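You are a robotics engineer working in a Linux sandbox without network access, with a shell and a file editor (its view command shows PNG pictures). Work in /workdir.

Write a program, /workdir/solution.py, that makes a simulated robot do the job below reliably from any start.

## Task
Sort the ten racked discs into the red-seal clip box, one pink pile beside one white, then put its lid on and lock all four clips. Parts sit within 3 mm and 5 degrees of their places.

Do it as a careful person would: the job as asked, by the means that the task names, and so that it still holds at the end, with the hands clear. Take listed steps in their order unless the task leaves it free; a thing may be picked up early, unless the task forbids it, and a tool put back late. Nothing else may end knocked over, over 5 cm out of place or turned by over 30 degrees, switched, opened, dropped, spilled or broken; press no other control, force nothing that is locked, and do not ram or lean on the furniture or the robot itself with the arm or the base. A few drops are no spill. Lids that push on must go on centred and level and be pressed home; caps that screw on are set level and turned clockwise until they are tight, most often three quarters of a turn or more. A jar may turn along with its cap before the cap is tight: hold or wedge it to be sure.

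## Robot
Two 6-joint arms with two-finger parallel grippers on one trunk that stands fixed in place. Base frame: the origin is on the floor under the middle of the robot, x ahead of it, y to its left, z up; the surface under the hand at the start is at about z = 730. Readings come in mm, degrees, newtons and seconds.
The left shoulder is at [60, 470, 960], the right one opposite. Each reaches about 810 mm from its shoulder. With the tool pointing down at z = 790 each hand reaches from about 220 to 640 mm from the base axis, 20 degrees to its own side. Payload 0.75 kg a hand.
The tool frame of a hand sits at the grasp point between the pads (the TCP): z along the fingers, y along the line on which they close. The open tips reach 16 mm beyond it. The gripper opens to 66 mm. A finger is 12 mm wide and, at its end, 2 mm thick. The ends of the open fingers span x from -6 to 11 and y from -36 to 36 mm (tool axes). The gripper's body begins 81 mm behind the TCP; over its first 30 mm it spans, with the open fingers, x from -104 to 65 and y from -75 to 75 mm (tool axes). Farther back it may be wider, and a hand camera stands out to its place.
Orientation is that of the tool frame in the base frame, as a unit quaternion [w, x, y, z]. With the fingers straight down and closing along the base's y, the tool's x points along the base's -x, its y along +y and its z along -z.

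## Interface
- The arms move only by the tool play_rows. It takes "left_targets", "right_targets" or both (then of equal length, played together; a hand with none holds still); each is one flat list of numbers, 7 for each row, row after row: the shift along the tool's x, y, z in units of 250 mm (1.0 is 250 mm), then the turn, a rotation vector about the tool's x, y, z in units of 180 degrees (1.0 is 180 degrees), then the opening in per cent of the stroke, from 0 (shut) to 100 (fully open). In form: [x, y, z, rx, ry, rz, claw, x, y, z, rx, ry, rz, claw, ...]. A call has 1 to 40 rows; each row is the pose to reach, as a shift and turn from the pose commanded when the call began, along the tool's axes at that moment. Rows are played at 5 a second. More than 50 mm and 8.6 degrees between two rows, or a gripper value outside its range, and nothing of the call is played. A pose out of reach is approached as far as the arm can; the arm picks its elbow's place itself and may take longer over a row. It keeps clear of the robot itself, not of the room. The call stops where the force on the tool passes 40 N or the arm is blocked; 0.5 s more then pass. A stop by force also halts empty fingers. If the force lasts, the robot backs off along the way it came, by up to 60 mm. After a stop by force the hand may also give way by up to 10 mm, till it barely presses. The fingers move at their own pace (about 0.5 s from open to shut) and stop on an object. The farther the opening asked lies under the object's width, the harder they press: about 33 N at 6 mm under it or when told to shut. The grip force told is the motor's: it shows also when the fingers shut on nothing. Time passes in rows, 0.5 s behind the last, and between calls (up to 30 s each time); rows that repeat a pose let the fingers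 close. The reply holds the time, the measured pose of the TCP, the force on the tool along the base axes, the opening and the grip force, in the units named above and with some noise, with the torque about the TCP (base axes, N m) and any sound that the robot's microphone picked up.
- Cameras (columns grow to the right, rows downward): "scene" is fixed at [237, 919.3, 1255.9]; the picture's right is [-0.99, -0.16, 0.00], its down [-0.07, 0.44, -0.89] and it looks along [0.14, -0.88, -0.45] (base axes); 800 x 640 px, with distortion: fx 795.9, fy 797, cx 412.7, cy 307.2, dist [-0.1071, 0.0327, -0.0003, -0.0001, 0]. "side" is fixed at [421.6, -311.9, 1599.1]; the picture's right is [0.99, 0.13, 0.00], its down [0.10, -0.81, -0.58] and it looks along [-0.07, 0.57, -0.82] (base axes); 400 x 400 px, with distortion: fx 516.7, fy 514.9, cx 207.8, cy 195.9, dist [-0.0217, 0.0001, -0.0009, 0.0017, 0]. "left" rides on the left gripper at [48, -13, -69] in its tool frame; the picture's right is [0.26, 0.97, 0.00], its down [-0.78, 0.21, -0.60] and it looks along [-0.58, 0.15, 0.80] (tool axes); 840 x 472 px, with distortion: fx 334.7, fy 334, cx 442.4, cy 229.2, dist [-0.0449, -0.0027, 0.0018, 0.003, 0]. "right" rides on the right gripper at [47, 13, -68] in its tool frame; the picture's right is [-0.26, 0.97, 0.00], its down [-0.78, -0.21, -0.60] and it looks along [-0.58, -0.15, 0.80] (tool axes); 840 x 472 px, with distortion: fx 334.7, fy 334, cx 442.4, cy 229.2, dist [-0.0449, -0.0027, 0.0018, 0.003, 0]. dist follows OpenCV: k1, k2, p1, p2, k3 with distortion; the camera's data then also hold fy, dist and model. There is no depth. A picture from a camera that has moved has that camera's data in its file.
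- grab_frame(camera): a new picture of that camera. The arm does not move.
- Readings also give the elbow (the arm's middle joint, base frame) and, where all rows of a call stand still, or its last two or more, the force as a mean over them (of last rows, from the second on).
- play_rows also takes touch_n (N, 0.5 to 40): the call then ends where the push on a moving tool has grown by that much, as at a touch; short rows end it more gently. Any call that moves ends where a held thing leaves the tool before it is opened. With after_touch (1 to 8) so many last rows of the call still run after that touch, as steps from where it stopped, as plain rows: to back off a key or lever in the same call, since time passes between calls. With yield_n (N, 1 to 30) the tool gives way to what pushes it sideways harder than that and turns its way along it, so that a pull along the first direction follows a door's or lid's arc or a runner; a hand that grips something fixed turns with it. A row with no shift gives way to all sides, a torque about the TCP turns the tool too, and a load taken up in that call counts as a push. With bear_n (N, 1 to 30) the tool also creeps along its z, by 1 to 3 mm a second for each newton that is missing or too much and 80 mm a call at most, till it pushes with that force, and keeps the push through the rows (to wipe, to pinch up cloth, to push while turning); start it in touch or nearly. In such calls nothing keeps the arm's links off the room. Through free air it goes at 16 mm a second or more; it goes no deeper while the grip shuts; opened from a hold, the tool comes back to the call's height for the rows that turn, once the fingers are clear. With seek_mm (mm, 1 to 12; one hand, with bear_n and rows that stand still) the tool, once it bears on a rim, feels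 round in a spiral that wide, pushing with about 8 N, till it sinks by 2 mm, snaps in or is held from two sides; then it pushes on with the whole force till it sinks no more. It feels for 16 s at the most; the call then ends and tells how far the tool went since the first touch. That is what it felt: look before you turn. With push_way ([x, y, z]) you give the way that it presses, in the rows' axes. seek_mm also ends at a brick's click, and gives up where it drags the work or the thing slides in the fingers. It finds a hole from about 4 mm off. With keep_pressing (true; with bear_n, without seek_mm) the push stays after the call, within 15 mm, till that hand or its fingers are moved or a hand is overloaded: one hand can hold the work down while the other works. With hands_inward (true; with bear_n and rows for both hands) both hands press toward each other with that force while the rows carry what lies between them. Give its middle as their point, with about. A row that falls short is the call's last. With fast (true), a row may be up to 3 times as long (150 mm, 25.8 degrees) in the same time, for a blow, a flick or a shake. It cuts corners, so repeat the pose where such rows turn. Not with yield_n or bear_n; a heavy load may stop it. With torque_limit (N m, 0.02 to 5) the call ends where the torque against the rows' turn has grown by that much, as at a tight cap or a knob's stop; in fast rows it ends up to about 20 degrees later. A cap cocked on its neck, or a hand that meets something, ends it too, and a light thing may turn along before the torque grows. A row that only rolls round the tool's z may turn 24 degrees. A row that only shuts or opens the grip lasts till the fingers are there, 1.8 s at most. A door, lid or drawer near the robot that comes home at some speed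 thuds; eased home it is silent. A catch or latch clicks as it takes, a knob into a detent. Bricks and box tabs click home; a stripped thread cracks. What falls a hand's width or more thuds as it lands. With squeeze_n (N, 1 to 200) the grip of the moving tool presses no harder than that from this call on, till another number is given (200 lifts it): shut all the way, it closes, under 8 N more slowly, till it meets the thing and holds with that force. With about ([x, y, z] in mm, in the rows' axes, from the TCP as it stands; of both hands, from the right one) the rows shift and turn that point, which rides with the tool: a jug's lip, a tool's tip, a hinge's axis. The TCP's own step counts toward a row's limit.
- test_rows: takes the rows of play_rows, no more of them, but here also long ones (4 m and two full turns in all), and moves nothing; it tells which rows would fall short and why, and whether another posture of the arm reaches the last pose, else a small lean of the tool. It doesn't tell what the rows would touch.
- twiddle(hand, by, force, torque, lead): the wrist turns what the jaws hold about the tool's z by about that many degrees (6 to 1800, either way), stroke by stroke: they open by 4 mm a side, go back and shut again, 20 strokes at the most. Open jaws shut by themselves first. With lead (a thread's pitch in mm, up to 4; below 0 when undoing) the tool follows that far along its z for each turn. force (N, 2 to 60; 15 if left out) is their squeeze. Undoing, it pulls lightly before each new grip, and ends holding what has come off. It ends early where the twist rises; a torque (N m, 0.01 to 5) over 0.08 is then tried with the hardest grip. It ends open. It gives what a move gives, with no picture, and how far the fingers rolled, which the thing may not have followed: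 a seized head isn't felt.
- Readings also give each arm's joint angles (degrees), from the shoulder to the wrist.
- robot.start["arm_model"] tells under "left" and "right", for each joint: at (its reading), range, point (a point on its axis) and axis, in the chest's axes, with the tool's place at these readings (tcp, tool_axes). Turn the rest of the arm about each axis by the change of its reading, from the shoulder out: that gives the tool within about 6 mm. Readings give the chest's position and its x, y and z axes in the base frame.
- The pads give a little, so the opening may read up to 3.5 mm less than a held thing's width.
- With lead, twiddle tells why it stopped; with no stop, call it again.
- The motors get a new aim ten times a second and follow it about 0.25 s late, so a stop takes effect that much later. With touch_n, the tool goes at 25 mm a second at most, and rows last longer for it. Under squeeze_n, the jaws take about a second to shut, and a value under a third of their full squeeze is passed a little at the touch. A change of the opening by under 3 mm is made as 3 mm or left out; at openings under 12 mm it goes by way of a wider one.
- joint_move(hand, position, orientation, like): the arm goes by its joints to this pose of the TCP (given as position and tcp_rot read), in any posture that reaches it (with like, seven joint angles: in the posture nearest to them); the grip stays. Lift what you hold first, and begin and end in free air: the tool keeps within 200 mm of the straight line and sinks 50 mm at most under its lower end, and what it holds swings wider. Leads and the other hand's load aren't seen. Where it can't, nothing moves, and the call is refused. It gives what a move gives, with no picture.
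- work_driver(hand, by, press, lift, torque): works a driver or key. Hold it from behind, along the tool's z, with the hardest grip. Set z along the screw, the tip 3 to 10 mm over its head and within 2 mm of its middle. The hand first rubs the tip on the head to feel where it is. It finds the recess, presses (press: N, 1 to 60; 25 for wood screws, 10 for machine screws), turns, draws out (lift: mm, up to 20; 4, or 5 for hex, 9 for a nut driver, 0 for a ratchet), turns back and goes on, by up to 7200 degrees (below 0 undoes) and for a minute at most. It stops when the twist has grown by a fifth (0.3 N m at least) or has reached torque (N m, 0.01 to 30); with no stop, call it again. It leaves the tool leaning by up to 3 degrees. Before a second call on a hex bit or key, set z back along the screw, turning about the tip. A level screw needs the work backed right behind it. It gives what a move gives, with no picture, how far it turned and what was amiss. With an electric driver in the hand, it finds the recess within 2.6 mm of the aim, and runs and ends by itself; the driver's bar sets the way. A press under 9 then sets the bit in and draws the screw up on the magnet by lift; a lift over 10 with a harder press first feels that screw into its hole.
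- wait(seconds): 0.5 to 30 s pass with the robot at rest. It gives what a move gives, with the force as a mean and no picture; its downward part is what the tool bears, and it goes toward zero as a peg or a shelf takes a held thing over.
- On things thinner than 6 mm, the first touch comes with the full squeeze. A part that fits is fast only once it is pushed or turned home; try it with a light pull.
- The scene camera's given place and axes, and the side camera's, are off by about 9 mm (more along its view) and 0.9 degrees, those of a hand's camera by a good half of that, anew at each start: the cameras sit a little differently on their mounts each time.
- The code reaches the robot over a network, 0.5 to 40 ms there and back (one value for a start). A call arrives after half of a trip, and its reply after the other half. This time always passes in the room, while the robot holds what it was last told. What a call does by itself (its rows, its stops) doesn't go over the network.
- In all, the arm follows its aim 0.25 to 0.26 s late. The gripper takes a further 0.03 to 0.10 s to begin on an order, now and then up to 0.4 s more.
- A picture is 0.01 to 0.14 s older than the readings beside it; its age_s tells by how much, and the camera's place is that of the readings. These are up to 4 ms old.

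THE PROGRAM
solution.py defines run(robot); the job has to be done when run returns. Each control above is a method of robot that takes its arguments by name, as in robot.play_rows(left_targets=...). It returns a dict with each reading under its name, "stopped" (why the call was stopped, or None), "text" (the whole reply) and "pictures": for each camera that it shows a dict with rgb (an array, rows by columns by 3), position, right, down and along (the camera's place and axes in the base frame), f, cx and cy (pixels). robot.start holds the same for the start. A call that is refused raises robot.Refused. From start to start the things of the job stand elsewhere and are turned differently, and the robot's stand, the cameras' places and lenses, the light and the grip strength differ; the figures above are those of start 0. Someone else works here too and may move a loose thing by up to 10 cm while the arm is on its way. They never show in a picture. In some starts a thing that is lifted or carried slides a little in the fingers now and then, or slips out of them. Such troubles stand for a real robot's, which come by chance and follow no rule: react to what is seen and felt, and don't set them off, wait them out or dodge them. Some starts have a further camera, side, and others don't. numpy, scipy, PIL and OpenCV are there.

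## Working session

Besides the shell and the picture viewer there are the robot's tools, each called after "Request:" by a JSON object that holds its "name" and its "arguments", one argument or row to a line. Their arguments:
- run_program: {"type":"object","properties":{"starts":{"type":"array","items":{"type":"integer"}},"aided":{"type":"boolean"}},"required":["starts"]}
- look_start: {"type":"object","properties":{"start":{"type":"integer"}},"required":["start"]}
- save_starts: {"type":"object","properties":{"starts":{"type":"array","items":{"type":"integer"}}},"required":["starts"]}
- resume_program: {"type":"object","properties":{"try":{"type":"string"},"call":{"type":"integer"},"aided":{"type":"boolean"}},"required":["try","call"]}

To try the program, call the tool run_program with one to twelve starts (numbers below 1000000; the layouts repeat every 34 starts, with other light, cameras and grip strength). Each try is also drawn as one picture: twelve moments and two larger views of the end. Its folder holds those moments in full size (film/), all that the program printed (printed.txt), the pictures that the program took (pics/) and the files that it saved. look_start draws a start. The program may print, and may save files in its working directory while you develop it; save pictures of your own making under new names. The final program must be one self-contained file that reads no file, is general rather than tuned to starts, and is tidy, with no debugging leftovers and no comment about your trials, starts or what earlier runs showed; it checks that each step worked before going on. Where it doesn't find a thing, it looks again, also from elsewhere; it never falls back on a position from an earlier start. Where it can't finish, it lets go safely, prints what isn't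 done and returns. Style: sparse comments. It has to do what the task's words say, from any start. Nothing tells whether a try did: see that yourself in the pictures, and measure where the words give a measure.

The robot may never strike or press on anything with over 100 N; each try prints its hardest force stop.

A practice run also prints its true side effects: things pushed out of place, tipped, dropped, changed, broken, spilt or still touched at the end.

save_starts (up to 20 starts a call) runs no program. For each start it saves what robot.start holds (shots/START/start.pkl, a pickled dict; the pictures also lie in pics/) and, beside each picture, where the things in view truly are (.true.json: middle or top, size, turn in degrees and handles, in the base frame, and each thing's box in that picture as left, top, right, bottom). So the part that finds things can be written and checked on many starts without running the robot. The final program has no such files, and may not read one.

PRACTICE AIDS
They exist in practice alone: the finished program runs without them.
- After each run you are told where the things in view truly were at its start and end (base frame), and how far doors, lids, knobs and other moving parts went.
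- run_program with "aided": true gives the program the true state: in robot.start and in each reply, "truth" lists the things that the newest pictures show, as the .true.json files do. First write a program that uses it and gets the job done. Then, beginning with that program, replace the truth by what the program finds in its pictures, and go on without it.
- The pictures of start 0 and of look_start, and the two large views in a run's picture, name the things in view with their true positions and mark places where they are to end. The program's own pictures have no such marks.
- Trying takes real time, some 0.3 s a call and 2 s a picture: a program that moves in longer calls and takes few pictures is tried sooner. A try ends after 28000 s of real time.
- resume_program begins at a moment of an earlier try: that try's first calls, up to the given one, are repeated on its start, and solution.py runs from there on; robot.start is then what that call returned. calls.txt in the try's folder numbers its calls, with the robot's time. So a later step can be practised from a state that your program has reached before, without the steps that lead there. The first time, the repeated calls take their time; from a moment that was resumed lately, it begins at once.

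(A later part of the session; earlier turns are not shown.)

```bash
cd /workdir; cat dev/src/40_plan.py dev/src/50_robot.py
```

```text
# ---------------------------------------------------------------- planning

class Solid:
    """A convex part that rides with the tool, and the extra room it should be given."""

    def __init__(self, points, room):
        hull = ConvexHull(points)
        self.points, self.room = hull.points[hull.vertices], room
        self.planes = np.unique(hull.equations.round(4), axis=0)

    def distance(self, P):
        return (P @ self.planes[:, :3].T + self.planes[:, 3]).max(1).min()


FINGER = [Solid(FINGER_HULLS[0], 0), Solid(np.vstack([FINGER_HULLS[1], grid((-28, 24), (2, 30), (-81,))]), 1)]
PALM = [Solid(grid((-22, 22), (-75, 75), (-111, -81)), 6),
        Solid(grid((-38, 38), (-36, 36), (-235, -111)), 6),
        Solid(np.vstack([grid((-125, -90), (-23, 23), (-150, -93)), grid((-20,), (-23, 23), (-150, -110))]), 6),
        Solid(grid((20, 68), (-30, 30), (-100, -62)), 4)]
LID_SHAPE = np.vstack([grid((-1, 1), (-1, 1), (-7.5, 3)) * (*half, 1) for half in
                       (LID, (HINGE[0] + FLAP_LENGTH, FLAP_HALF[0]), (FLAP_HALF[1], HINGE[1] + FLAP_LENGTH))])
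DISC_SHAPE = np.vstack([circle(DISC_R, 12) + Y, circle(DISC_R, 12) - Y])


def border(hx, hy, z, step):
    xs, ys = (np.linspace(-h, h, int(2 * h / step) + 2) for h in (hx, hy))
    return np.vstack([grid(xs, (-hy, hy), (z,)), grid((-hx, hx), ys, (z,))])


CLOUDS = {"rack": np.vstack([border(RACK[0] - d, RACK[1], RACK[2], 9) for d in (0, 20)]),
          "box": np.vstack([border(79, 51.5, 60, 5), border(74.4, 46.9, 60, 4), border(73.8, 46.3, 42, 9)]),
          "lid": np.vstack([border(*LID, 3, 7), border(HINGE[0] + FLAP_LENGTH, FLAP_HALF[0] - 8, 3, 9),
                            border(FLAP_HALF[1] - 10, HINGE[1] + FLAP_LENGTH, 3, 9)]),
          "block": border(*BLOCK, 7),
          "disc": np.vstack([circle(DISC_R, 40), circle(22, 14)])}


class Room:
    """What a hand must keep clear of, as the world stands now."""

    def __init__(self, world, skip=(), held=None):
        clouds = [grid((BENCH_EDGE,), np.arange(-500, 600, 10), (BENCH_TOP,))]
        clouds += [apply(t.pose, CLOUDS[t.kind]) for t in world.things[:4]
                   if t.local is not None and not isinstance(t.parent, Arm) and t not in skip]
        clouds += [apply(T, CLOUDS["disc"]) for disc, T in world.standing()
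                   if disc is not world.current or not isinstance(world.disc.parent, Arm)]
        if world.block_pose is not None:
            clouds.append(apply(world.block_pose, CLOUDS["block"]))
        self.points, self.wall = np.vstack(clouds), world.wall
        self.load = []
        if held is not None:
            self.load = [Solid(apply(held.local, LID_SHAPE if held.kind == "lid" else DISC_SHAPE), 0)]

    def clearance(self, T, opening):
        P = apply(inv(T), self.points)
        P = np.vstack([P[norm(P - (0, 0, -60), axis=1) < 230], (0, 0, 999)])
        least = np.inf
        for solids, sign, out in ((PALM + self.load, 1, 0), (FINGER, 1, opening / 2), (FINGER, -1, opening / 2)):
            mirror = np.array([1, sign, 1])
            for solid in solids:
                x, _, z = apply(T, (solid.points + out * Y) * mirror).T
                fixed = min((z - TABLE).min(), self.wall - x.max() - 3, np.maximum(x - BENCH_EDGE, z - BENCH_TOP).min())
                least = min(least, min(fixed, solid.distance(P * mirror - out * Y)) - solid.room)
        return least


def strain(arm, q):
    """How awkward a posture is, and how far it lies from the present one."""
    near_limit = np.maximum(14 - np.minimum(q - JOINT_LOW, JOINT_HIGH - q), 0).sum()
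    return 0.5 * near_limit + 0.02 * abs(q[3]) + 0.01 * abs(q[5]) + 0.008 * abs(q - arm.joints).sum()


def choose(arm, room, options, opening, need=2.0, ample=10.0):
    """The best of (cost, poses, plan) options that the arm reaches with room to spare: (cost, plan) or None."""
    ranked = []
    for cost, poses, plan in options:
        postures = []
        for T in poses:
            postures.append(arm.aim(T))
            if not arm.reaches(postures[-1]):
                break
        else:
            if abs(np.diff(postures, axis=0)).max(initial=0) < 60:
                ranked.append((cost + max(strain(arm, q) for q in postures), poses, plan))
    best = None
    for cost, poses, plan in sorted(ranked, key=lambda option: option[0]):
        if best and cost >= best[0]:
            break
        clearance = np.inf
        for T in poses:
            clearance = min(clearance, room.clearance(T, opening))
            if clearance < need:
                break
        cost += 10 * max(ample - clearance, 0) / (ample - need)
        if clearance >= need and (best is None or cost < best[0]):
            best = cost, plan
    return best


def joint_path(arm, a, b, step=36.0):
    middle = arm.forward((a + b) / 2)
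    length, angle = np.add(gap(arm.forward(a), middle), gap(middle, arm.forward(b)))
    n = int(max(2, np.ceil(length / step), np.ceil(angle / 6.5), np.ceil(abs(b - a).max() / 9)))
    return [a + (b - a) * i / n for i in range(1, n + 1)]


def raised(arm, q, height):
    T = arm.forward(q)
    inward = unit((arm.shoulder - T[:3, 3]) * (1, 1, 0))
    return np.clip(arm.inverse(shift(*height * (Z + 0.4 * inward)) @ T), JOINT_LOW, JOINT_HIGH)


def route(arm, room, goal, opening):
    """A path of readings to the goal, as low and direct as leaves room on the way."""
    start = arm.joints
    ends = [room.clearance(arm.true_pose(q), opening) for q in (start, goal)]
    best = None
    for first, last in ((0, 0), (40, 0), (0, 40), (40, 40), (90, 40), (40, 90), (90, 90), (150, 150), (230, 230)):
        stations = [start] + [raised(arm, q, h) for q, h in ((start, first), (goal, last)) if h] + [goal]
        path = [q for a, b in zip(stations, stations[1:]) for q in joint_path(arm, a, b)]
        spare = min(room.clearance(arm.true_pose(q), opening)
                    - min(24, ends[0] - 2 + 2 * (i + 1), ends[1] - 2 + 2 * (len(path) - 1 - i))
                    for i, q in enumerate(path))
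        if spare >= 0:
            return path
        if best is None or spare > best[0]:
            best = spare, path
    if best[0] < -14:
        raise Trouble("no clear way for the arm")
    return best[1]


def sighting(R, mount, target, distance, angle=20):
    """The tool's pose, turned by R, at which its camera has the target near the fingertips' side."""
    ray = np.array([-np.sin(np.radians(angle)), 0, np.cos(np.radians(angle))])
    return pose(R, target - R @ (mount[:3, 3] * (1, 0, 1) + distance * ray))


# ------------------------------------------------------- moving and looking

class Body:
    """Moves the arms and takes pictures, keeping the world estimate up to date."""

    def __init__(self, robot):
        self.robot = robot
        self.arms = {side: Arm(side, robot.start) for side in SIDES}
        self.world = World(self.arms)
        self.fixed = [name for name in ("scene", "side") if name in robot.start["pictures"]]
        self.parked = set()
        self.clicks = 0

    def take(self, reply):
        self.clicks += reply["text"].count("click")
        for arm in self.arms.values():
            before = arm.joints
            arm.read(reply)
            self.world.travelled(arm, arm.joints - before)

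    def send(self, arm, commands, openings, **options):
        """Plays joint commands; raises Trouble if the arm was stopped."""
        self.parked.discard(arm)
        reply = self.robot.play_rows(**{arm.side + "_targets": arm.rows(commands, openings)}, **options)
        self.take(reply)
        arm.command, arm.asked = commands[-1], openings[-1]
        if reply["stopped"]:
            arm.command, arm.in_step = arm.joints - arm.lags(arm.joints).mean(0), False
            raise Trouble(f"the {arm.side} arm was stopped: {reply['stopped']}")

    def resync(self, arm):
        """In free air, gives an absolute command, so that later rows start from a known pose."""
        command = arm.joints - arm.lags(arm.joints).mean(0)
        T = arm.forward(command)
        x, y, z, w = Rotation.from_matrix(T[:3, :3]).as_quat().tolist()
        try:
            self.take(self.robot.joint_move(hand=arm.side, position=T[:3, 3].tolist(), orientation=[w, x, y, z]))
        except self.robot.Refused:
            return
        arm.command, arm.in_step = command, True

    def follow(self, arm, path, opening=None, rest=1):
        """Leads an arm along a path of readings."""
        commands = arm.commands(path)
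        commands = dense(arm, [arm.command] + commands) + commands[-1:] * rest
        for i in range(0, len(commands), 40):
            part = commands[i:i + 40]
            self.send(arm, part, [arm.asked if opening is None else opening] * len(part))

    def straight(self, arm, *goals, step=12.0, **options):
        """Moves the tool straight through true poses, step mm a row."""
        path = []
        for start, goal in zip((arm.pose, *goals), goals):
            length, angle = gap(start, goal)
            n = int(max(1, np.ceil(length / step), np.ceil(angle / min(6, step / 2))))
            path += [arm.aim(blend(start, goal, i / n)) for i in range(1, n + 1)]
        if any(abs(b - a).max() > 35 or b[2] < 5 for a, b in zip([arm.joints] + path, path)):
            raise Trouble("a straight move is out of the arm's reach")
        self.follow(arm, path, **options)

    def nudge(self, arm, goal, within=0.6, tries=3):
        """Brings the tool to a true pose nearby, in free air, learning the joints' lag on the way."""
        for _ in range(tries):
            before, wanted = arm.joints, arm.aim(goal)
            if norm(apply(arm.pose, TIP) - apply(goal, TIP)) < within and gap(arm.pose, goal)[1] < 0.6:
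                return
            self.straight(arm, goal, step=6, rest=2)
            miss = np.clip(arm.joints - wanted, -0.6, 0.6) * (abs(wanted - before) > 0.03)
            share = np.where(wanted > before, [[0.8], [0.2]], [[0.2], [0.8]])
            arm.trim = np.clip(arm.trim + share * miss, -1.2, 1.2)

    def grip(self, arm, opening, rows=3):
        self.send(arm, [arm.command] * rows, [opening] * rows)

    def held(self, arm):
        return next((t for t in (self.world.disc, self.world.lid) if t.parent is arm), None)

    def room(self, arm, skip=()):
        return Room(self.world, skip, self.held(arm))

    def travel(self, arm, goal, opening=None):
        """Takes the tool to a true pose round whatever is in the way, the other arm parked."""
        for other in self.arms.values():
            if other is not arm:
                self.park(other)
        self.go(arm, goal, opening)

    def go(self, arm, goal, opening=None):
        if not arm.in_step:
            self.resync(arm)
        wide = max(arm.opening, opening or 0)
        path = route(arm, self.room(arm), arm.aim(goal), wide)
        last = path[-1] - path[-2]
        self.follow(arm, path[:-1] + [path[-1] - share * last for share in (0.4, 0.12, 0)], opening, rest=2)

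    def park(self, arm):
        if arm not in self.parked:
            self.go(arm, shift(250, arm.shoulder[1], 1080) @ DOWN)
            self.parked.add(arm)

    def picture(self, name):
        view = View(name, self.robot.grab_frame(camera=name)["pictures"][name])
        if name in SIDES:
            self.arms[name].joints = self.arms[name].inverse(view.given @ inv(self.arms[name].given_mount))
        self.world.predict(view)
        for arm in self.arms.values():
            to_camera = inv(view.pose) @ arm.pose
            for hull, sign in itertools.product(FINGER_HULLS, (1, -1)):
                view.hide(apply(to_camera, (hull + arm.opening / 2 * Y) * (1, sign, 1)))
            if arm.side != name:
                for solid in PALM:
                    view.hide(apply(to_camera, solid.points))
                joints = (arm.shoulder - 100 * Z, arm.shoulder, arm.elbow(arm.joints), apply(arm.pose, -HAND * Z))
                for ends in zip(joints, joints[1:]):
                    view.hide(apply(inv(view.pose), np.vstack([end + grid(*[(-35, 35)] * 3) for end in ends])))
        return view


def dense(arm, commands):
    """Fills in commands so that no row is too long; the first is left out."""
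    out = []
    for a, b in zip(commands, commands[1:]):
        length, angle = gap(arm.forward(a), arm.forward(b))
        n = int(max(1, np.ceil(length / 44), np.ceil(angle / 7.8)))
        out += [b] if n == 1 else dense(arm, [a + (b - a) * i / n for i in range(n + 1)])
    return out
```

```bash
cd /workdir; cat dev/aid.py dev/mk.sh dev/load.py; echo ------; cat dev/e3.py
```

```text
import pickle,time
np.set_printoptions(precision=1,suppress=True,linewidth=170)
def truth(rep):
    t=rep['truth']; return t['things'] if isinstance(t,dict) else t
def mark(view,world,name,things=None,extra=()):
    im=(255*(np.clip(view.rgb[:,:,::-1],0,255)/255.)**.7).astype(np.uint8).copy()
    E=[e.moved(t.pose) for t in (world.things if things is None else things) if t.pose is not None for e in t.outline(apply(inv(t.pose),view.pose[:3,3]))]
    for col,es in(((0,255,0),[e.points for e in E]),((0,255,255),extra)):
      for P in es:
        for p in view.pixels(P):
            if abs(p).max()<2000: cv2.circle(im,(int(p[0]*16),int(p[1]*16)),10,col,-1,cv2.LINE_AA,4)
    cv2.imwrite(name+'.png',im)
class Aided(Body):
    def init_truth(s):
        th=truth(s.robot.start); w=s.world
        for t,n in((w.box,'red-seal clip box'),(w.lid,'red-seal lid')):
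            a=[a for a in th if a['name']==n][0]; w.place(t,level(*a['centre'][:2],a['centre'][2]+2.25 if t is w.lid else TABLE,a['yaw']),RESTING)
        ds=sorted([t for t in th if t['name']=='greeting disc'],key=lambda t:-t['centre'][1])
        if len(ds)==10:
          for r,g in zip(w.racks,(ds[:5],ds[5:])): w.place(r,level(*np.mean([t['centre'][:2] for t in g],0),TABLE,g[0]['yaw']),RESTING)
    def swing(s,arm,T,**k): return s.follow(arm,joint_path(arm,arm.joints,arm.aim(T)),**k)
    def look(s,arm,things=None,tag=None):
        v=s.picture(arm.side); b=arm.tool; got=s.world.update(v,things)
        if tag: mark(v,s.world,tag); print(tag,[(t.kind,t.count,round(t.share,2)) for t in s.world.things if t.visible],'corr',arm.tool[:3,3]-b[:3,3])
        return v
    def calibrate(s,arm):
        sg=1 if arm.side=='left' else -1
        s.resync(arm); s.swing(arm,shift(380,sg*300,1050)@DOWN@spin(0,-35,0))
        shots=[]
        for op in(22,44,66):
            s.grip(arm,op,4); shots.append((View(arm.side,s.robot.grab_frame(camera=arm.side)['pictures'][arm.side]),arm.opening))
        arm.mount,sh=fit_mount(shots,arm.given_mount); print('mount',untwist(inv(arm.given_mount)@arm.mount),sh)
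        b=s.world.box.pose[:3,3]
        for k,(yaw,tilt,back) in enumerate(((0,15,0),(-60*sg,0,60),(50*sg,15,60))):
            R=spin(0,0,yaw)@DOWN@spin(0,tilt,0); a=unit((arm.shoulder-b)*(1,1,0)); R=pose(turn(20*np.cross(Z,a)))@R
            T=pose(R[:3,:3],b+a*80+(20,0,210)); s.swing(arm,T,rest=2); s.look(arm,None,f'cal{arm.side}{k}')
        print(arm.error)
    def park(s,arm): s.swing(arm,shift(330,(1 if arm.side=='left' else -1)*420,1020)@DOWN)
def okq(arm,T):
    q=arm.inverse(T); return (q>JOINT_LOW).all() and (q<JOINT_HIGH).all()
def grip_pose(D,depth,flip,phi=0): return D@spin(0,0,180*flip)@spin(0,phi,0)@shift(0,0,DISC_R-depth)@DOWN@shift(*-TIP)
def dump(b,name):
    r=b.robot; b.robot=None; rep=b.reply; b.reply=None
    import types
    def plain(o): return dict(o.__dict__)
    d=dict(arms={h:plain(a) for h,a in b.arms.items()},cover=b.world.cover,fixed=b.world.fixed,things=[plain(t) for t in b.world.things],extra=getattr(b,'extra',None))
    pickle.dump(d,open(name+'.pkl','wb')); b.robot=r; b.reply=rep; print('dump',name,'t',rep['time_s'])
def revive(robot,path):
    d=pickle.load(open(path,'rb')); b=Aided.__new__(Aided); b.robot=robot; b.reply=robot.start; b.arms={}
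    for h in SIDES: a=Arm.__new__(Arm); a.__dict__.update(d['arms'][h]); b.arms[h]=a
    b.world=World(b.arms); b.world.cover=d['cover']; b.world.fixed=d['fixed']; b.extra=d['extra']
    for t,p in zip(b.world.things,d['things']): t.__dict__.update(p)
    return b
def tell(robot,cam='side',what=('lid','box')):
    r=robot.grab_frame(camera=cam)
    print('   T:',[(t['name'][-12:],t.get('centre'),t.get('yaw'),t.get('tilt')) if 'now' not in t else (t['name'][8:13],t['now']) for t in truth(r) if any(w in t['name'] for w in what)])
def flap_frame(B,k): return B@spin(0,0,90*k)@shift(83 if k%2==0 else 54.4,0,64.0)
def straddle(F,inner,outer,flip,phi=0):
    a,c=np.array([inner[0],0,inner[1]]),np.array([outer[0],0,outer[1]]); y=unit(c-a); z=np.cross(Y,y); z*=-np.sign(z[2]); y=y*(1 if flip else -1)
    return F@pose(np.array([np.cross(y,z),y,z]).T,(a+c)/2)@spin(0,phi,0)@shift(*-TIP),norm(c-a)
def sound(b):
    return [l for l in b.reply['text'].split('\n') if not l.startswith(('left','right','chest','time'))]
def brief(robot,cam='side'):
    r=robot.grab_frame(camera=cam); o=[]
    for t in truth(r):
        if 'now' in t: o.append(f"{t['name'][8:11]}:{t['now']}")
        elif t['name'] in('red-seal clip box','red-seal lid'): o.append(f"{t['name'][-3:]}{[int(c) for c in t['centre']]}/{t['yaw']:.0f}/{t['tilt']}")
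    return ' '.join(sorted(o))
def true_box(robot):
    for cam in('side','scene'):
        for t in truth(robot.grab_frame(camera=cam)):
            if t['name']=='red-seal clip box': return level(*t['centre'][:2],TABLE,t['yaw'])
STIFF=np.array([67,250,230,30,50,8.])
def lean_on(arm,q,point,force):
    T=arm.forward(q); p=apply(T,point)
    J=np.array([(apply(arm.forward(q+.01*k),point)-p)/1000/np.radians(.01) for k in np.eye(6)])
    return np.degrees(J@force/STIFF)
#!/bin/bash
cd /workdir; cat dev/src/*.py dev/aid.py dev/$1.py > solution.py
import glob,pickle,json,time,sys
for _f in sorted(glob.glob('/workdir/dev/src/*.py')): exec(compile(open(_f).read(),_f,'exec'))
np.set_printoptions(precision=2,suppress=True,linewidth=170)
def start(s): return pickle.load(open(f'/workdir/shots/{s}/start.pkl','rb'))
def layout(s):
    th={}
    for f in glob.glob(f'/workdir/shots/{s%34}/pics/*.true.json'):
        for t in json.load(open(f))['things']: th[(t['name'],tuple(t['centre']))]=t
    th=list(th.values()); o={}
    for k,n,z in(('box','red-seal clip box',TABLE),('lid','red-seal lid',TABLE+LID_ON_BLOCK)):
        t=[t for t in th if t['name']==n][0]; o[k]=level(*t['centre'][:2],z,t['yaw'])
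    ds=[t for t in th if t['name']=='greeting disc']; ds.sort(key=lambda t:-t['centre'][1])
    o['racks']=[level(*np.mean([t['centre'][:2] for t in g],0),TABLE,g[0]['yaw']) for g in(ds[:5],ds[5:])]
    return o
def perr(T,U): return np.r_[T[:2,3]-U[:2,3],(heading(T)-heading(U)+90)%180-90]
------
def run(robot):
    b=Aided(robot); b.init_truth(); w=b.world; arm=b.arms['left']
    b.resync(b.arms['right']); b.park(b.arms['right']); b.calibrate(arm)
    rack=w.racks[0]; depth=11
    for n,(slot,end,theta,az,op) in enumerate(((0,1,40,0,12),(1,1,25,0,12),(2,-1,30,0,12),(3,-1,20,0,30),(4,1,50,0,30))):
        D=rack.pose@slot_pose(slot)
        flip=min((0,1),key=lambda f:abs(arm.inverse(grip_pose(D,depth,f))[5]))
        G=grip_pose(D,depth,flip); b.straight(arm,shift(0,0,max(0,900-arm.tool[2,3]))@arm.tool,30)
        b.swing(arm,shift(0,0,70)@G,opening=26,rest=2); b.look(arm,None,f'd{n}a')
        for k,up in enumerate((25,0)):
            G=grip_pose(D if k else rack.pose@slot_pose(slot),depth,flip); b.straight(arm,shift(0,0,up)@G,8); b.nudge(arm,shift(0,0,up)@G)
            v=b.look(arm,None,f'd{n}b{k}')
            T,sh,cnt,sd=fit_pose(v,lambda e:racked_disc_outline(e,slot,rack.slots),inv(v.pose)@rack.pose@slot_pose(slot),(2,1.5,.5,2,.01,1),w.rng)
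            D=v.pose@T; print('  disc',untwist(inv(rack.pose@slot_pose(slot))@D),sh,cnt,sd,'tool err',untwist(inv(shift(0,0,up)@grip_pose(D,depth,flip))@arm.tool))
        b.nudge(arm,grip_pose(D,depth,flip),0.8)
        b.grip(arm,0,4); print('  grip',arm.opening,b.reply['left_grasp_force'])
        b.straight(arm,shift(0,0,30)@arm.tool,6); b.straight(arm,shift(0,0,60)@arm.tool,20,rest=2); rack.slots.remove(slot)
        H=shift(*TIP+(0,0,DISC_R-depth))
        B=w.box.pose; s=np.sign(B[:3,0]@(B[:3,3]-arm.shoulder))
        def goal(up):
            B=w.box.pose@spin(0,0,0 if s>0 else 180)
            F=B@shift(end*37,0,BOX_FLOOR+4+up)@spin(0,0,az+90)@shift(0,-DISC_R,0)@spin(-theta,0,0)@shift(0,0,DISC_R)
            return min((F@spin(0,0,180*f)@DOWN@inv(H) for f in(0,1)),key=lambda T:abs(arm.inverse(T)[5]))
        b.swing(arm,goal(95),rest=2)
        for k,up in enumerate((30,0)):
            b.straight(arm,goal(up),12); b.nudge(arm,goal(up)); v=b.look(arm)
            T,sh,cnt,sd=fit_pose(v,disc_outline,inv(arm.mount)@H,(3,.7,3,3,.01,2),w.rng); H=arm.mount@T
            mark(v,w,f'd{n}c{k}',extra=[apply(arm.tool@H,disc_outline(inv(T)[:3,3])[0].points)])
            print('  held',untwist(H),sh,cnt,sd,'box',w.box.count,w.box.share,'err',untwist(inv(goal(up))@arm.tool))
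        b.nudge(arm,goal(0)); print('  final err',untwist(inv(goal(0))@arm.tool))
        r=robot.grab_frame(camera='scene'); near=lambda r:[(np.round(apply(inv(w.box.pose@spin(0,0,0 if s>0 else 180)),t['centre']),1),t['tilt']) for t in truth(r) if t['name']=='greeting disc' and norm(np.subtract(t['centre'],w.box.pose[:3,3]))<90]
        print('  before',near(r))
        b.grip(arm,op,2); b.straight(arm,arm.tool@shift(0,0,-25),12); b.straight(arm,shift(0,0,70)@arm.tool,25,opening=40,rest=2)
        print('  after',near(robot.grab_frame(camera='scene'))); b.look(arm,None,f'd{n}e')
```

```bash
cd /workdir; cat dev/e5.py; echo -----; cat dev/e6.py; echo ----; cat dev/e7.py; ls runs; ls runs/012*
```

```text
def run(robot):
    b=revive(robot,'/workdir/runs/007_start17/held.pkl'); w=b.world; arm=b.arms['left']; H=b.extra
    w.place(w.box,level(304,185,TABLE,-85),RESTING); w.lid.pose=None
    def goal(up):
        B=w.box.pose
        return min((B@spin(0,0,a)@shift(0,0,61+up)@inv(H) for a in(0,180)),key=lambda T:gap(T,arm.tool)[1])
    b.straight(arm,shift(0,0,30)@arm.tool)
    b.straight(arm,shift(60,0,0)@goal(60),25,rest=2); b.look(arm,None,'p0')
    for up in(40,15,7):
        b.straight(arm,goal(up)); b.nudge(arm,goal(up)); b.look(arm,None,f'p{up}'); tell(robot)
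    b.nudge(arm,goal(7))
    for up in(4,2,0,-2,-4,-7):
        b.straight(arm,goal(up),2,rest=2); print(up,untwist(inv(goal(0))@arm.tool),arm.force,b.reply['text'][-100:] if 'sound' in b.reply['text'].lower() else ''); tell(robot)
    b.look(arm,None,'p_on')
    b.grip(arm,20,3); tell(robot); b.straight(arm,shift(0,0,40)@arm.tool,8,rest=2); tell(robot); b.look(arm,None,'p_off')
    print(b.reply['text']); robot.grab_frame(camera='scene'); dump(b,'on')
-----
def run(robot):
    b=revive(robot,'/workdir/runs/008_start17/on.pkl'); w=b.world; arm=b.arms['left']; w.lid.pose=None
    for k,Fd,P in((3,22,7),(1,22,7),(2,22,7),(0,22,0)):
        w.place(w.box,true_box(robot),RESTING); rin=-32
        F=flap_frame(w.box.pose,k)
        flip=min((0,1),key=lambda f:abs(arm.inverse(straddle(F,(rin,0),(15,0),f)[0])[5]))
        T,o=straddle(F,(rin,16),(14,5),flip); b.straight(arm,shift(0,0,30)@arm.tool); b.swing(arm,shift(0,0,30)@T,opening=o); b.straight(arm,T); b.nudge(arm,T)
        T,o=straddle(F,(rin,0),(14,-11),flip); b.straight(arm,T,4,opening=o); b.nudge(arm,T); f0=arm.force; print(k,'pre',arm.force,brief(robot))
        sg=-1 if flip else 1
        def state(): return np.round(np.r_[apply(inv(F)@arm.tool,TIP+sg*Y*arm.opening/2),apply(inv(F)@arm.tool,TIP-sg*Y*arm.opening/2)],1),arm.opening,b.reply['left_grasp_force'],F[:3,:3].T@arm.force,sound(b),brief(robot)
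        for f,p,rout in((1,0,14),(1,.5,8),(1,1,3),(1,1,-1),(1,1,-5),(.5,0,12),(0,0,14)):
            T,o=straddle(F,(rin+max(0,3-rout),-3),(max(rout,3),-14),flip); q=arm.aim(T)
            c=q-arm.lags(q).mean(0)+lean_on(arm,q,TIP+sg*Y*o/2,-Z*Fd*f-F[:3,0]*P*p)
            cs=[arm.command+(c-arm.command)*t for t in(.33,.66,1,1)]
            b.send({arm:cs},{arm:[o]*4}); print('  ',rout,*state())
        b.straight(arm,shift(0,0,30)@arm.tool,8,rest=2); print(' off',sound(b),brief(robot)); mark(b.picture('left'),w,f'f{k}',[])
    b.straight(arm,shift(0,0,80)@arm.tool,20,rest=2,opening=66);mark(b.picture('left'),w,f'fe',[]); robot.grab_frame(camera='scene')
----
def run(robot):
    b=revive(robot,'/workdir/runs/008_start17/on.pkl'); w=b.world; arm=b.arms['left']; w.lid.pose=None
    rng=np.random.default_rng(0); D=[]
    T=shift(430,290,TABLE)@DOWN@spin(0,-15,0)@spin(0,0,30)@shift(*-TIP)
    b.straight(arm,shift(0,0,50)@arm.tool); b.swing(arm,shift(0,0,150)@T,opening=0); b.straight(arm,shift(0,0,5)@T); b.straight(arm,shift(0,0,-6)@T,3)
    c0=arm.command.copy()
    for i in range(30):
        c=c0+rng.uniform(-1,1,6)*(1.5,.4,.5,2,2,1)
        b.send({arm:[c]*4},{arm:[0]*4})
        if b.reply['stopped']: print('stop'); break
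        q=arm.joints; T=arm.forward(q)
        J=np.array([np.r_[(arm.forward(q+.01*k)[:3,3]-T[:3,3])/1000,np.radians(rotvec(arm.forward(q+.01*k)@inv(T)))]/np.radians(.01) for k in np.eye(6)])
        D.append((np.radians(c-q),J@np.r_[b.reply['left_mean force'],b.reply['left_torque']]))
    d,t=np.array(D).transpose(1,0,2)
    print([(int(-np.polyfit(d[:,j],t[:,j],1)[0]),float(round(np.corrcoef(d[:,j],t[:,j])[0,1],2)),float(round(np.degrees(d[:,j].std()),2))) for j in range(6)],arm.force)
    print(b.reply.keys())
003_start17
004_start0
005_start14
005_start21
005_start9
006_start9
007_start17
008_start17
009_start17
010_start17
011_start17
012_start17
calls.txt
f0.png
f1.png
f2.png
f3.png
fe.png
film
film.png
pics
printed.txt
solution.py
```

View /workdir/start0/pics/000_scene.png

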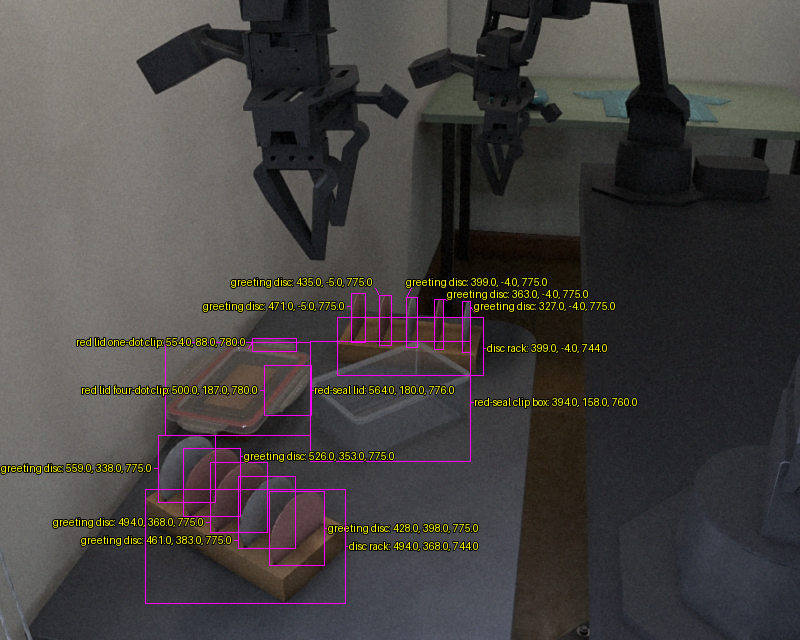

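```bash
cd /workdir; cat runs/011_start17/printed.txt | cut -c1-260 | head -50; cat shots/0/pics/000_scene.true.json | head -c 2500
```

```text
[(67, -0.99, 0.87), (221, -0.58, 0.21), (233, -0.86, 0.38), (20, -0.66, 0.51), (63, -0.72, 0.62), (7, -0.47, 0.45)] [-5.  -3.9 12.6]
dict_keys(['stopped', 'text', 'time_s', 'left_position', 'left_tcp_rot', 'left_wrist_force', 'left_mean force', 'left_torque', 'left_gripper_width', 'left_grasp_force', 'left_joint angles', 'left_elbow', 'right_position', 'right_tcp_rot', 'right_wrist_force', 
{"time_s": 0.0, "things": [{"name": "red-seal clip box", "centre": [394.0, 158.0, 760.0], "size": [159.0, 104.0, 60.0], "yaw": -133.0, "tilt": 0, "foot_top_z": [730.0, 790.0], "box": [310, 341, 470, 461]}, {"name": "greeting disc", "centre": [428.0, 398.0, 775.0], "size": [70.0, 70.0, 1.0], "yaw": -115.0, "tilt": 90, "foot_top_z": [735.0, 814.0], "box": [269, 491, 324, 565]}, {"name": "greeting disc", "centre": [461.0, 383.0, 775.0], "size": [70.0, 70.0, 1.0], "yaw": -115.0, "tilt": 90, "foot_top_z": [735.0, 814.0], "box": [238, 476, 295, 548]}, {"name": "greeting disc", "centre": [494.0, 368.0, 775.0], "size": [70.0, 70.0, 1.0], "yaw": -115.0, "tilt": 90, "foot_top_z": [735.0, 814.0], "box": [210, 462, 267, 532]}, {"name": "greeting disc", "centre": [526.0, 353.0, 775.0], "size": [70.0, 70.0, 1.0], "yaw": -115.0, "tilt": 90, "foot_top_z": [735.0, 814.0], "box": [183, 448, 240, 516]}, {"name": "greeting disc", "centre": [559.0, 338.0, 775.0], "size": [70.0, 70.0, 1.0], "yaw": -115.0, "tilt": 90, "foot_top_z": [735.0, 814.0], "box": [158, 435, 215, 502]}, {"name": "greeting disc", "centre": [327.0, -4.0, 775.0], "size": [70.0, 70.0, 1.0], "yaw": -90.0, "tilt": 90, "foot_top_z": [735.0, 814.0], "box": [462, 301, 470, 352]}, {"name": "greeting disc",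 "centre": [363.0, -4.0, 775.0], "size": [70.0, 70.0, 1.0], "yaw": -90.0, "tilt": 90, "foot_top_z": [735.0, 814.0], "box": [434, 299, 443, 349]}, {"name": "greeting disc", "centre": [399.0, -4.0, 775.0], "size": [70.0, 70.0, 1.0], "yaw": -90.0, "tilt": 90, "foot_top_z": [735.0, 814.0], "box": [406, 297, 417, 347]}, {"name": "greeting disc", "centre": [435.0, -5.0, 775.0], "size": [70.0, 70.0, 1.0], "yaw": -90.0, "tilt": 90, "foot_top_z": [735.0, 814.0], "box": [379, 295, 391, 345]}, {"name": "greeting disc", "centre": [471.0, -5.0, 775.0], "size": [70.0, 70.0, 1.0], "yaw": -90.0, "tilt": 90, "foot_top_z": [735.0, 814.0], "box": [351, 293, 365, 342]}, {"name": "red-seal lid", "centre": [564.0, 180.0, 776.0], "size": [165.0, 110.0, 10.0], "yaw": -96.0, "tilt": 0, "foot_top_z": [771.0, 781.0], "box": [165, 342, 310, 435]}, {"name": "disc rack", "centre": [399.0, -4.0, 744.0], "size": [82.0, 180.0, 28.0], "yaw": -90.0, "tilt": 0, "foot_top_z": [730.0, 758.0], "box": [337, 317, 483, 375]}, {"name": "disc rack", "centre": [494.0, 368.0, 744.0], "size": [82.0, 180.0, 28.0], "yaw": -115.0, "tilt": 0, "foot_top_z": [730.0, 758.0], "box": [145, 489, 345, 603]}, {"name": "red lid one-dot clip", "centre": [554.0, 88.0, 780.0]
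```

```bash
cd /workdir; cat dev/tile.py; python dev/tile.py 0.6 2 0.7 start0/pics/000_left.png start0/pics/000_right.png runs/011_start17/f0.png runs/011_start17/fe.png; ls runs/006_start9 runs/007_start17 runs/008_start17; cat runs/006_start9/printed.txt | cut -c1-220 | head -70
```

```text
import sys,cv2,numpy as np
# tile.py scale ncols gamma files...
sc=float(sys.argv[1]); nc=int(sys.argv[2]); g=float(sys.argv[3]); ims=[]
for f in sys.argv[4:]:
    crop=None
    if '@' in f: f,c=f.split('@'); crop=[int(x) for x in c.split(',')]
    im=cv2.imread(f)
    if crop: im=im[crop[1]:crop[3],crop[0]:crop[2]]
    im=(255*(im/255.)**g).astype(np.uint8)
    im=cv2.resize(im,None,fx=sc,fy=sc,interpolation=cv2.INTER_AREA if sc<1 else cv2.INTER_CUBIC)
    cv2.putText(im,f.split('/')[-1][:-4],(5,15),0,0.5,(0,255,255),1); ims.append(im)
H=max(i.shape[0] for i in ims); W=max(i.shape[1] for i in ims)
ims=[cv2.copyMakeBorder(i,0,H-i.shape[0],0,W-i.shape[1],0) for i in ims]
while len(ims)%nc: ims.append(ims[0]*0)
cv2.imwrite('/workdir/dev/m.png',np.vstack([np.hstack(ims[i:i+nc]) for i in range(0,len(ims),nc)]))
runs/006_start9:
calleft0.png
calleft1.png
calleft2.png
calls.txt
d0a.png
d0b0.png
d0b1.png
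d0c0.png
d0c1.png
d0e.png
d1a.png
d1b0.png
d1b1.png
d1c0.png
d1c1.png
d1e.png
d2a.png
d2b0.png
d2b1.png
d2c0.png
d2c1.png
d2e.png
d3a.png
d3b0.png
d3b1.png
d3c0.png
d3c1.png
d3e.png
d4a.png
d4b0.png
d4b1.png
d4c0.png
d4c1.png
d4e.png
film
film.png
pics
printed.txt
solution.py

runs/007_start17:
calleft0.png
calleft1.png
calleft2.png
calls.txt
film
film.png
h0.png
held.pkl
l0.png
l10.png
l2.png
l35.png
pics
printed.txt
solution.py

runs/008_start17:
calls.txt
film
film.png
on.pkl
p0.png
p15.png
p40.png
p7.png
p_off.png
p_on.png
pics
printed.txt
solution.py
mount [-2.1 -2.3 -4.8  0.8  0.1  0.1] 0.7723577235772358
calleft0 [('rack', 11, 0.55), ('rack', 22, 0.73), ('box', 137, 0.94), ('lid', 53, 0.87)] corr [-0.   2.3  3.3]
calleft1 [('rack', 6, 0.67), ('rack', 29, 0.6), ('box', 97, 0.83), ('lid', 125, 0.9)] corr [-0.5 -0.9  0.5]
calleft2 [('rack', 29, 0.64), ('box', 139, 0.93), ('lid', 79, 0.77)] corr [-0.9  0.5 -0.7]
[ 1.8 -0.2  0.1 -3.8  1.3 -3.7 -0.   0.   0.   0.   0.1 -0.1]
d0a [('rack', 52, 0.85), ('box', 4, 0.33), ('lid', 96, 0.81)] corr [ 1.8 -0.7 -0.4]
d0b0 [('rack', 37, 0.79), ('box', 6, 0.38), ('lid', 65, 0.74)] corr [ 0.7 -0.5 -0.3]
  disc [-1.  -0.3 -0.  -0.   0.  -0. ] 0.6896551724137931 20 [0.6 0.2 0.5 0.5 0.  0.3] tool err [-1.   0.5  0.3 -0.2 -0.1  0. ]
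d0b1 [('rack', 30, 0.68), ('box', 4, 0.24), ('lid', 30, 0.68)] corr [ 0.1 -0.1 -0.2]
  disc [-1.1 -0.2 -0.1  0.  -0.   0.1] 0.6206896551724138 18 [0.5 0.2 0.5 0.4 0.  0.3] tool err [ 0.5 -0.3 -0.4  0.   0.2  0. ]
  grip 0.3 29.8
  held [ 0.2 -0.9 42.1  0.1  0.  -0.5] 0.8333333333333334 20 [0.5 0.3 2.7 0.3 0.  0.4] box 24 0.5106382978723404 err [-4.1 -1.6  0.3 -0.  -0.1 -0.3]
  held [-0.1 -0.9 42.   0.   0.  -0.5] 0.9130434782608695 21 [0.5 0.3 2.7 0.3 0.  0.4] box 18 0.35294117647058826 err [-0.7  0.5 -1.1 -0.4  0.1 -0.3]
  final err [-0.6  0.1 -0.  -0.  -0.2  0.3]
  before [(array([49.3,  1.8, 34. ]), 129)]
  after [(array([35.8,  1.9,  3. ]), 180)]
d0e [('rack', 38, 0.72), ('box', 41, 0.66), ('lid', 70, 0.7)] corr [-2.1  1.5 -0. ]
d1a [('rack', 52, 0.83), ('lid', 65, 0.72)] corr [ 0.8  0.6 -0.9]
d1b0 [('rack', 39, 0.8), ('lid', 53, 0.77)] corr [ 0.  -0.  -0.3]
  disc [-1.1 -0.5 -0.1 -0.5  0.   0.1] 0.6551724137931034 19 [0.6 0.3 0.5 0.6 0.  0.3] tool err [ 0.4 -0.5  1.  -0.8  0.3 -0.1]
d1b1 [('rack', 39, 0.81), ('lid', 21, 0.64)] corr [ 0.1  0.2 -0.4]
  disc [-0.8 -0.5 -0.1 -0.2  0.   0.1] 0.7586206896551724 22 [0.5 0.2 0.5 0.5 0.  0.2] tool err [ 1.7 -1.2  0.8  0.1  0.2 -0. ]
  grip 0.3 29.1
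  held [ 1.3 -0.5 41.7  1.   0.  -0.3] 0.84 21 [0.5 0.4 2.6 0.4 0.  0.5] box 33 0.6 err [-1.1 -3.5  0.2  1.4  0.4 -0.3]
  held [ 1.2 -0.6 41.9  0.7  0.  -0.3] 0.64 16 [0.5 0.4 2.6 0.3 0.  0.5] box 17 0.3469387755102041 err [ 0.4 -3.  -0.   0.   0.2 -0.1]
  final err [-1.3  0.6 -0.4 -0.2 -0.1  0.5]
  before [(array([35.9,  2.7,  3. ]), 180), (array([57.6, -0.7, 39. ]), 115)]
  after [(array([35.9,  2.7,  3. ]), 180), (array([36.4, -0.9,  5. ]), 180)]
d1e [('rack', 41, 0.73), ('box', 61, 0.81), ('lid', 55, 0.57)] corr [-1.4  0.7  0.8]
d2a [('rack', 51, 0.84), ('lid', 47, 0.81)] corr [ 1.3  0.9 -1. ]
d2b0 [('rack', 32, 0.65), ('box', 1, 0.11), ('lid', 47, 0.77)] corr [ 0.3 -0.3 -0.4]
  disc [-0.6 -0.7 -0.  -0.1 -0.   0.1] 0.6896551724137931 20 [0.5 0.3 0.5 0.6 0.  0.3] tool err [ 0.2 -0.   0.3 -0.1 -0.   0.1]
d2b1 [('rack', 33, 0.82), ('rack', 0, 0.0), ('box', 6, 0.67), ('lid', 18, 0.75)] corr [ 0.3 -0.  -0.1]
  disc [-0.6 -0.9 -0.1 -0.   0.   0.1] 0.7586206896551724 22 [0.5 0.2 0.5 0.4 0.  0.2] tool err [ 0.2  0.2  0.1 -0.1 -0.1 -0.5]
  grip 0.3 29.5
  held [ 1.5 -0.6 41.8  1.2  0.  -1. ] 1.0 25 [0.4 0.4 2.6 0.3 0.  0.4] box 47 0.5340909090909091 err [-1.9 -1.   0.8  0.8 -0.4 -0.7]
  held [ 1.6 -0.6 41.9  1.2  0.  -1.1] 0.8 20 [0.4 0.4 2.5 0.3 0.  0.4] box 39 0.4431818181818182 err [ 0.3 -0.7 -0.4 -0.5  0.   0.3]
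  final err [-0.3  0.6 -0.   0.1  0.3 -0.2]
  before [(array([34.9,  2.9,  3. ]), 180), (array([35.4, -0.6,  5. ]), 180), (array([-18.3,   2.8,  38. ]), 120)]
  after [(array([37.7,  2.8,  3. ]), 180), (array([38.2, -0.8,  5. ]), 180), (array([-33.1,   3.1,   3. ]), 180)]
d2e [('rack', 48, 0.74), ('box', 73, 0.7), ('lid', 70, 0.67)] corr [-1.2 -0.2  0.2]
d3a [('rack', 37, 0.54), ('rack', 5, 0.31), ('box', 19, 0.51), ('lid', 5, 0.25)] corr [1.1 0.6 0.2]
d3b0 [('rack', 32, 0.68), ('rack', 1, 0.5), ('box', 14, 0.67), ('lid', 7, 0.32)] corr [ 0.4 -0.6 -0.7]
  disc [-0.  -1.6 -0.1  0.9  0.   0.1] 0.5862068965517241 17 [0.5 0.2 0.5 0.4 0.  0.2] tool err [-0.5  1.7  0.4  0.8 -0.4 -0.5]
d3b1 [('rack', 23, 0.66), ('rack', 0, 0.0), ('box', 1, 0.17), ('lid', 0, 0.0)] corr [ 0.3 -0.2 -0.4]
  disc [ 0.1 -1.6 -0.1  1.   0.  -0. ] 0.7241379310344828 21 [0.3 0.1 0.5 0.3 0.  0.2] tool err [ 0.7  0.7  0.3 -0.5  0.2  0.2]
  grip 0.3 29.2
  held [ 1.8  0.  40.5 -0.   0.   0. ] 0.92 23 [0.4 0.4 2.6 0.3 0.  0.4] box 48 0.5393258426966292 err [-1.2 -3.3  0.5  0.3 -0.1  0. ]
  held [ 1.8  0.1 40.5 -0.1 -0.   0. ] 0.92 23 [0.4 0.4 2.6 0.3 0.  0.4] box 45 0.5555555555555556 err [ 0.5 -1.4  0.8 -0.2  0.4  0.2]
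  final err [-0.3  0.7 -0.7 -0.1  0.1 -0.1]
  before [(array([37.4,  2.7,  3. ]), 180), (array([37.8, -0.8,  5. ]), 180), (array([-33.5,   3.1,   3. ]), 180), (array([-13. ,   2.4,  41. ]), 110)]
  after [(array([37.4,  2.7,  3. ]), 180), (array([37.8, -0.8,  5. ]), 180), (array([-33.5,   3.1,   3. ]), 180), (array([-32.8,   2.3,   5. ]), 180)]
d3e [('rack', 43, 0.8), ('box', 85, 0.73), ('lid', 87, 0.77)] corr [0.  0.2 0.3]
d4a [('rack', 48, 0.77), ('rack', 0, 0.0), ('box', 25, 0.61)] corr [0.5 1.2 0.2]
d4b0 [('rack', 35, 0.6), ('rack', 0, 0.0), ('box', 3, 0.25)] corr [ 0.3 -0.1  0.5]
  disc [-0.4 -0.4 -0.1  0.4  0.  -0.3] 0.896551724137931 26 [0.3 0.1 0.4 0.3 0.  0.2] tool err [ 0.2 -0.1 -0.6  0.4 -0.2 -0.2]
d4b1 [('rack', 35, 0.74), ('rack', 2, 0.29), ('box', 0, 0.0)] corr [ 0.4 -0.3  0.4]
  disc [ 0.4 -0.8 -0.  -0.2 -0.   0.4] 0.6896551724137931 20 [0.4 0.2 0.4 0.4 0.  0.3] tool err [ 1.7 -0.8 -0.9 -0.8 -0.1  0.8]
  grip 0.3 29.3
  held [ 2.8 -0.3 41.3 -0.8 -0.  -0. ] 0.96 24 [0.5 0.3 2.7 0.2 0.  0.4] box 19 0.3877551020408163 err [-0.8  0.5 -0.1 -1.2  0.  -0.1]
  held [ 2.6 -0.3 41.2 -0.8 -0.  -0.1] 0.84 21 [0.5 0.3 2.7 0.2 0.  0.4] box 27 0.5192307692307693 err [ 1.4  0.4 -0.3 -0.5  0.2 -0.2]
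  final err [-0.4 -0.2 -0.   0.3 -0.2  0.2]
  before [(array([38.6,  2.5,  3. ]), 180), (array([39.1, -1.1,  5. ]), 180), (array([-32.3,   2.9,   3. ]), 180), (array([-31.6,   2.2,   5. ]), 180), (array([45.6,  2. , 31. ]), 139)]
  after [(array([38.6,  2.5,  3. ]), 180), (array([39.1, -1.1,  5. ]), 180), (array([-32.3,   2.9,   3. ]), 180), (array([-31.6,   2.2,   5. ]), 180), (array([37.8,  1.8,  6. ]), 180)]
d4e [('rack', 26, 0.62), ('box', 30, 0.62), ('lid', 66, 0.71)] corr [-0.7  0.6  1.1][ WARN:0@0.115] global loadsave.cpp:275 findDecoder imread_('runs/011_start17/f0.png'): can't open/read file: check file path/integrity
Traceback (most recent call last):
  File "/workdir/dev/tile.py", line 9, in <module>
    im=(255*(im/255.)**g).astype(np.uint8)
             ~~^~~~~
TypeError: unsupported operand type(s) for /: 'NoneType' and 'float'
```

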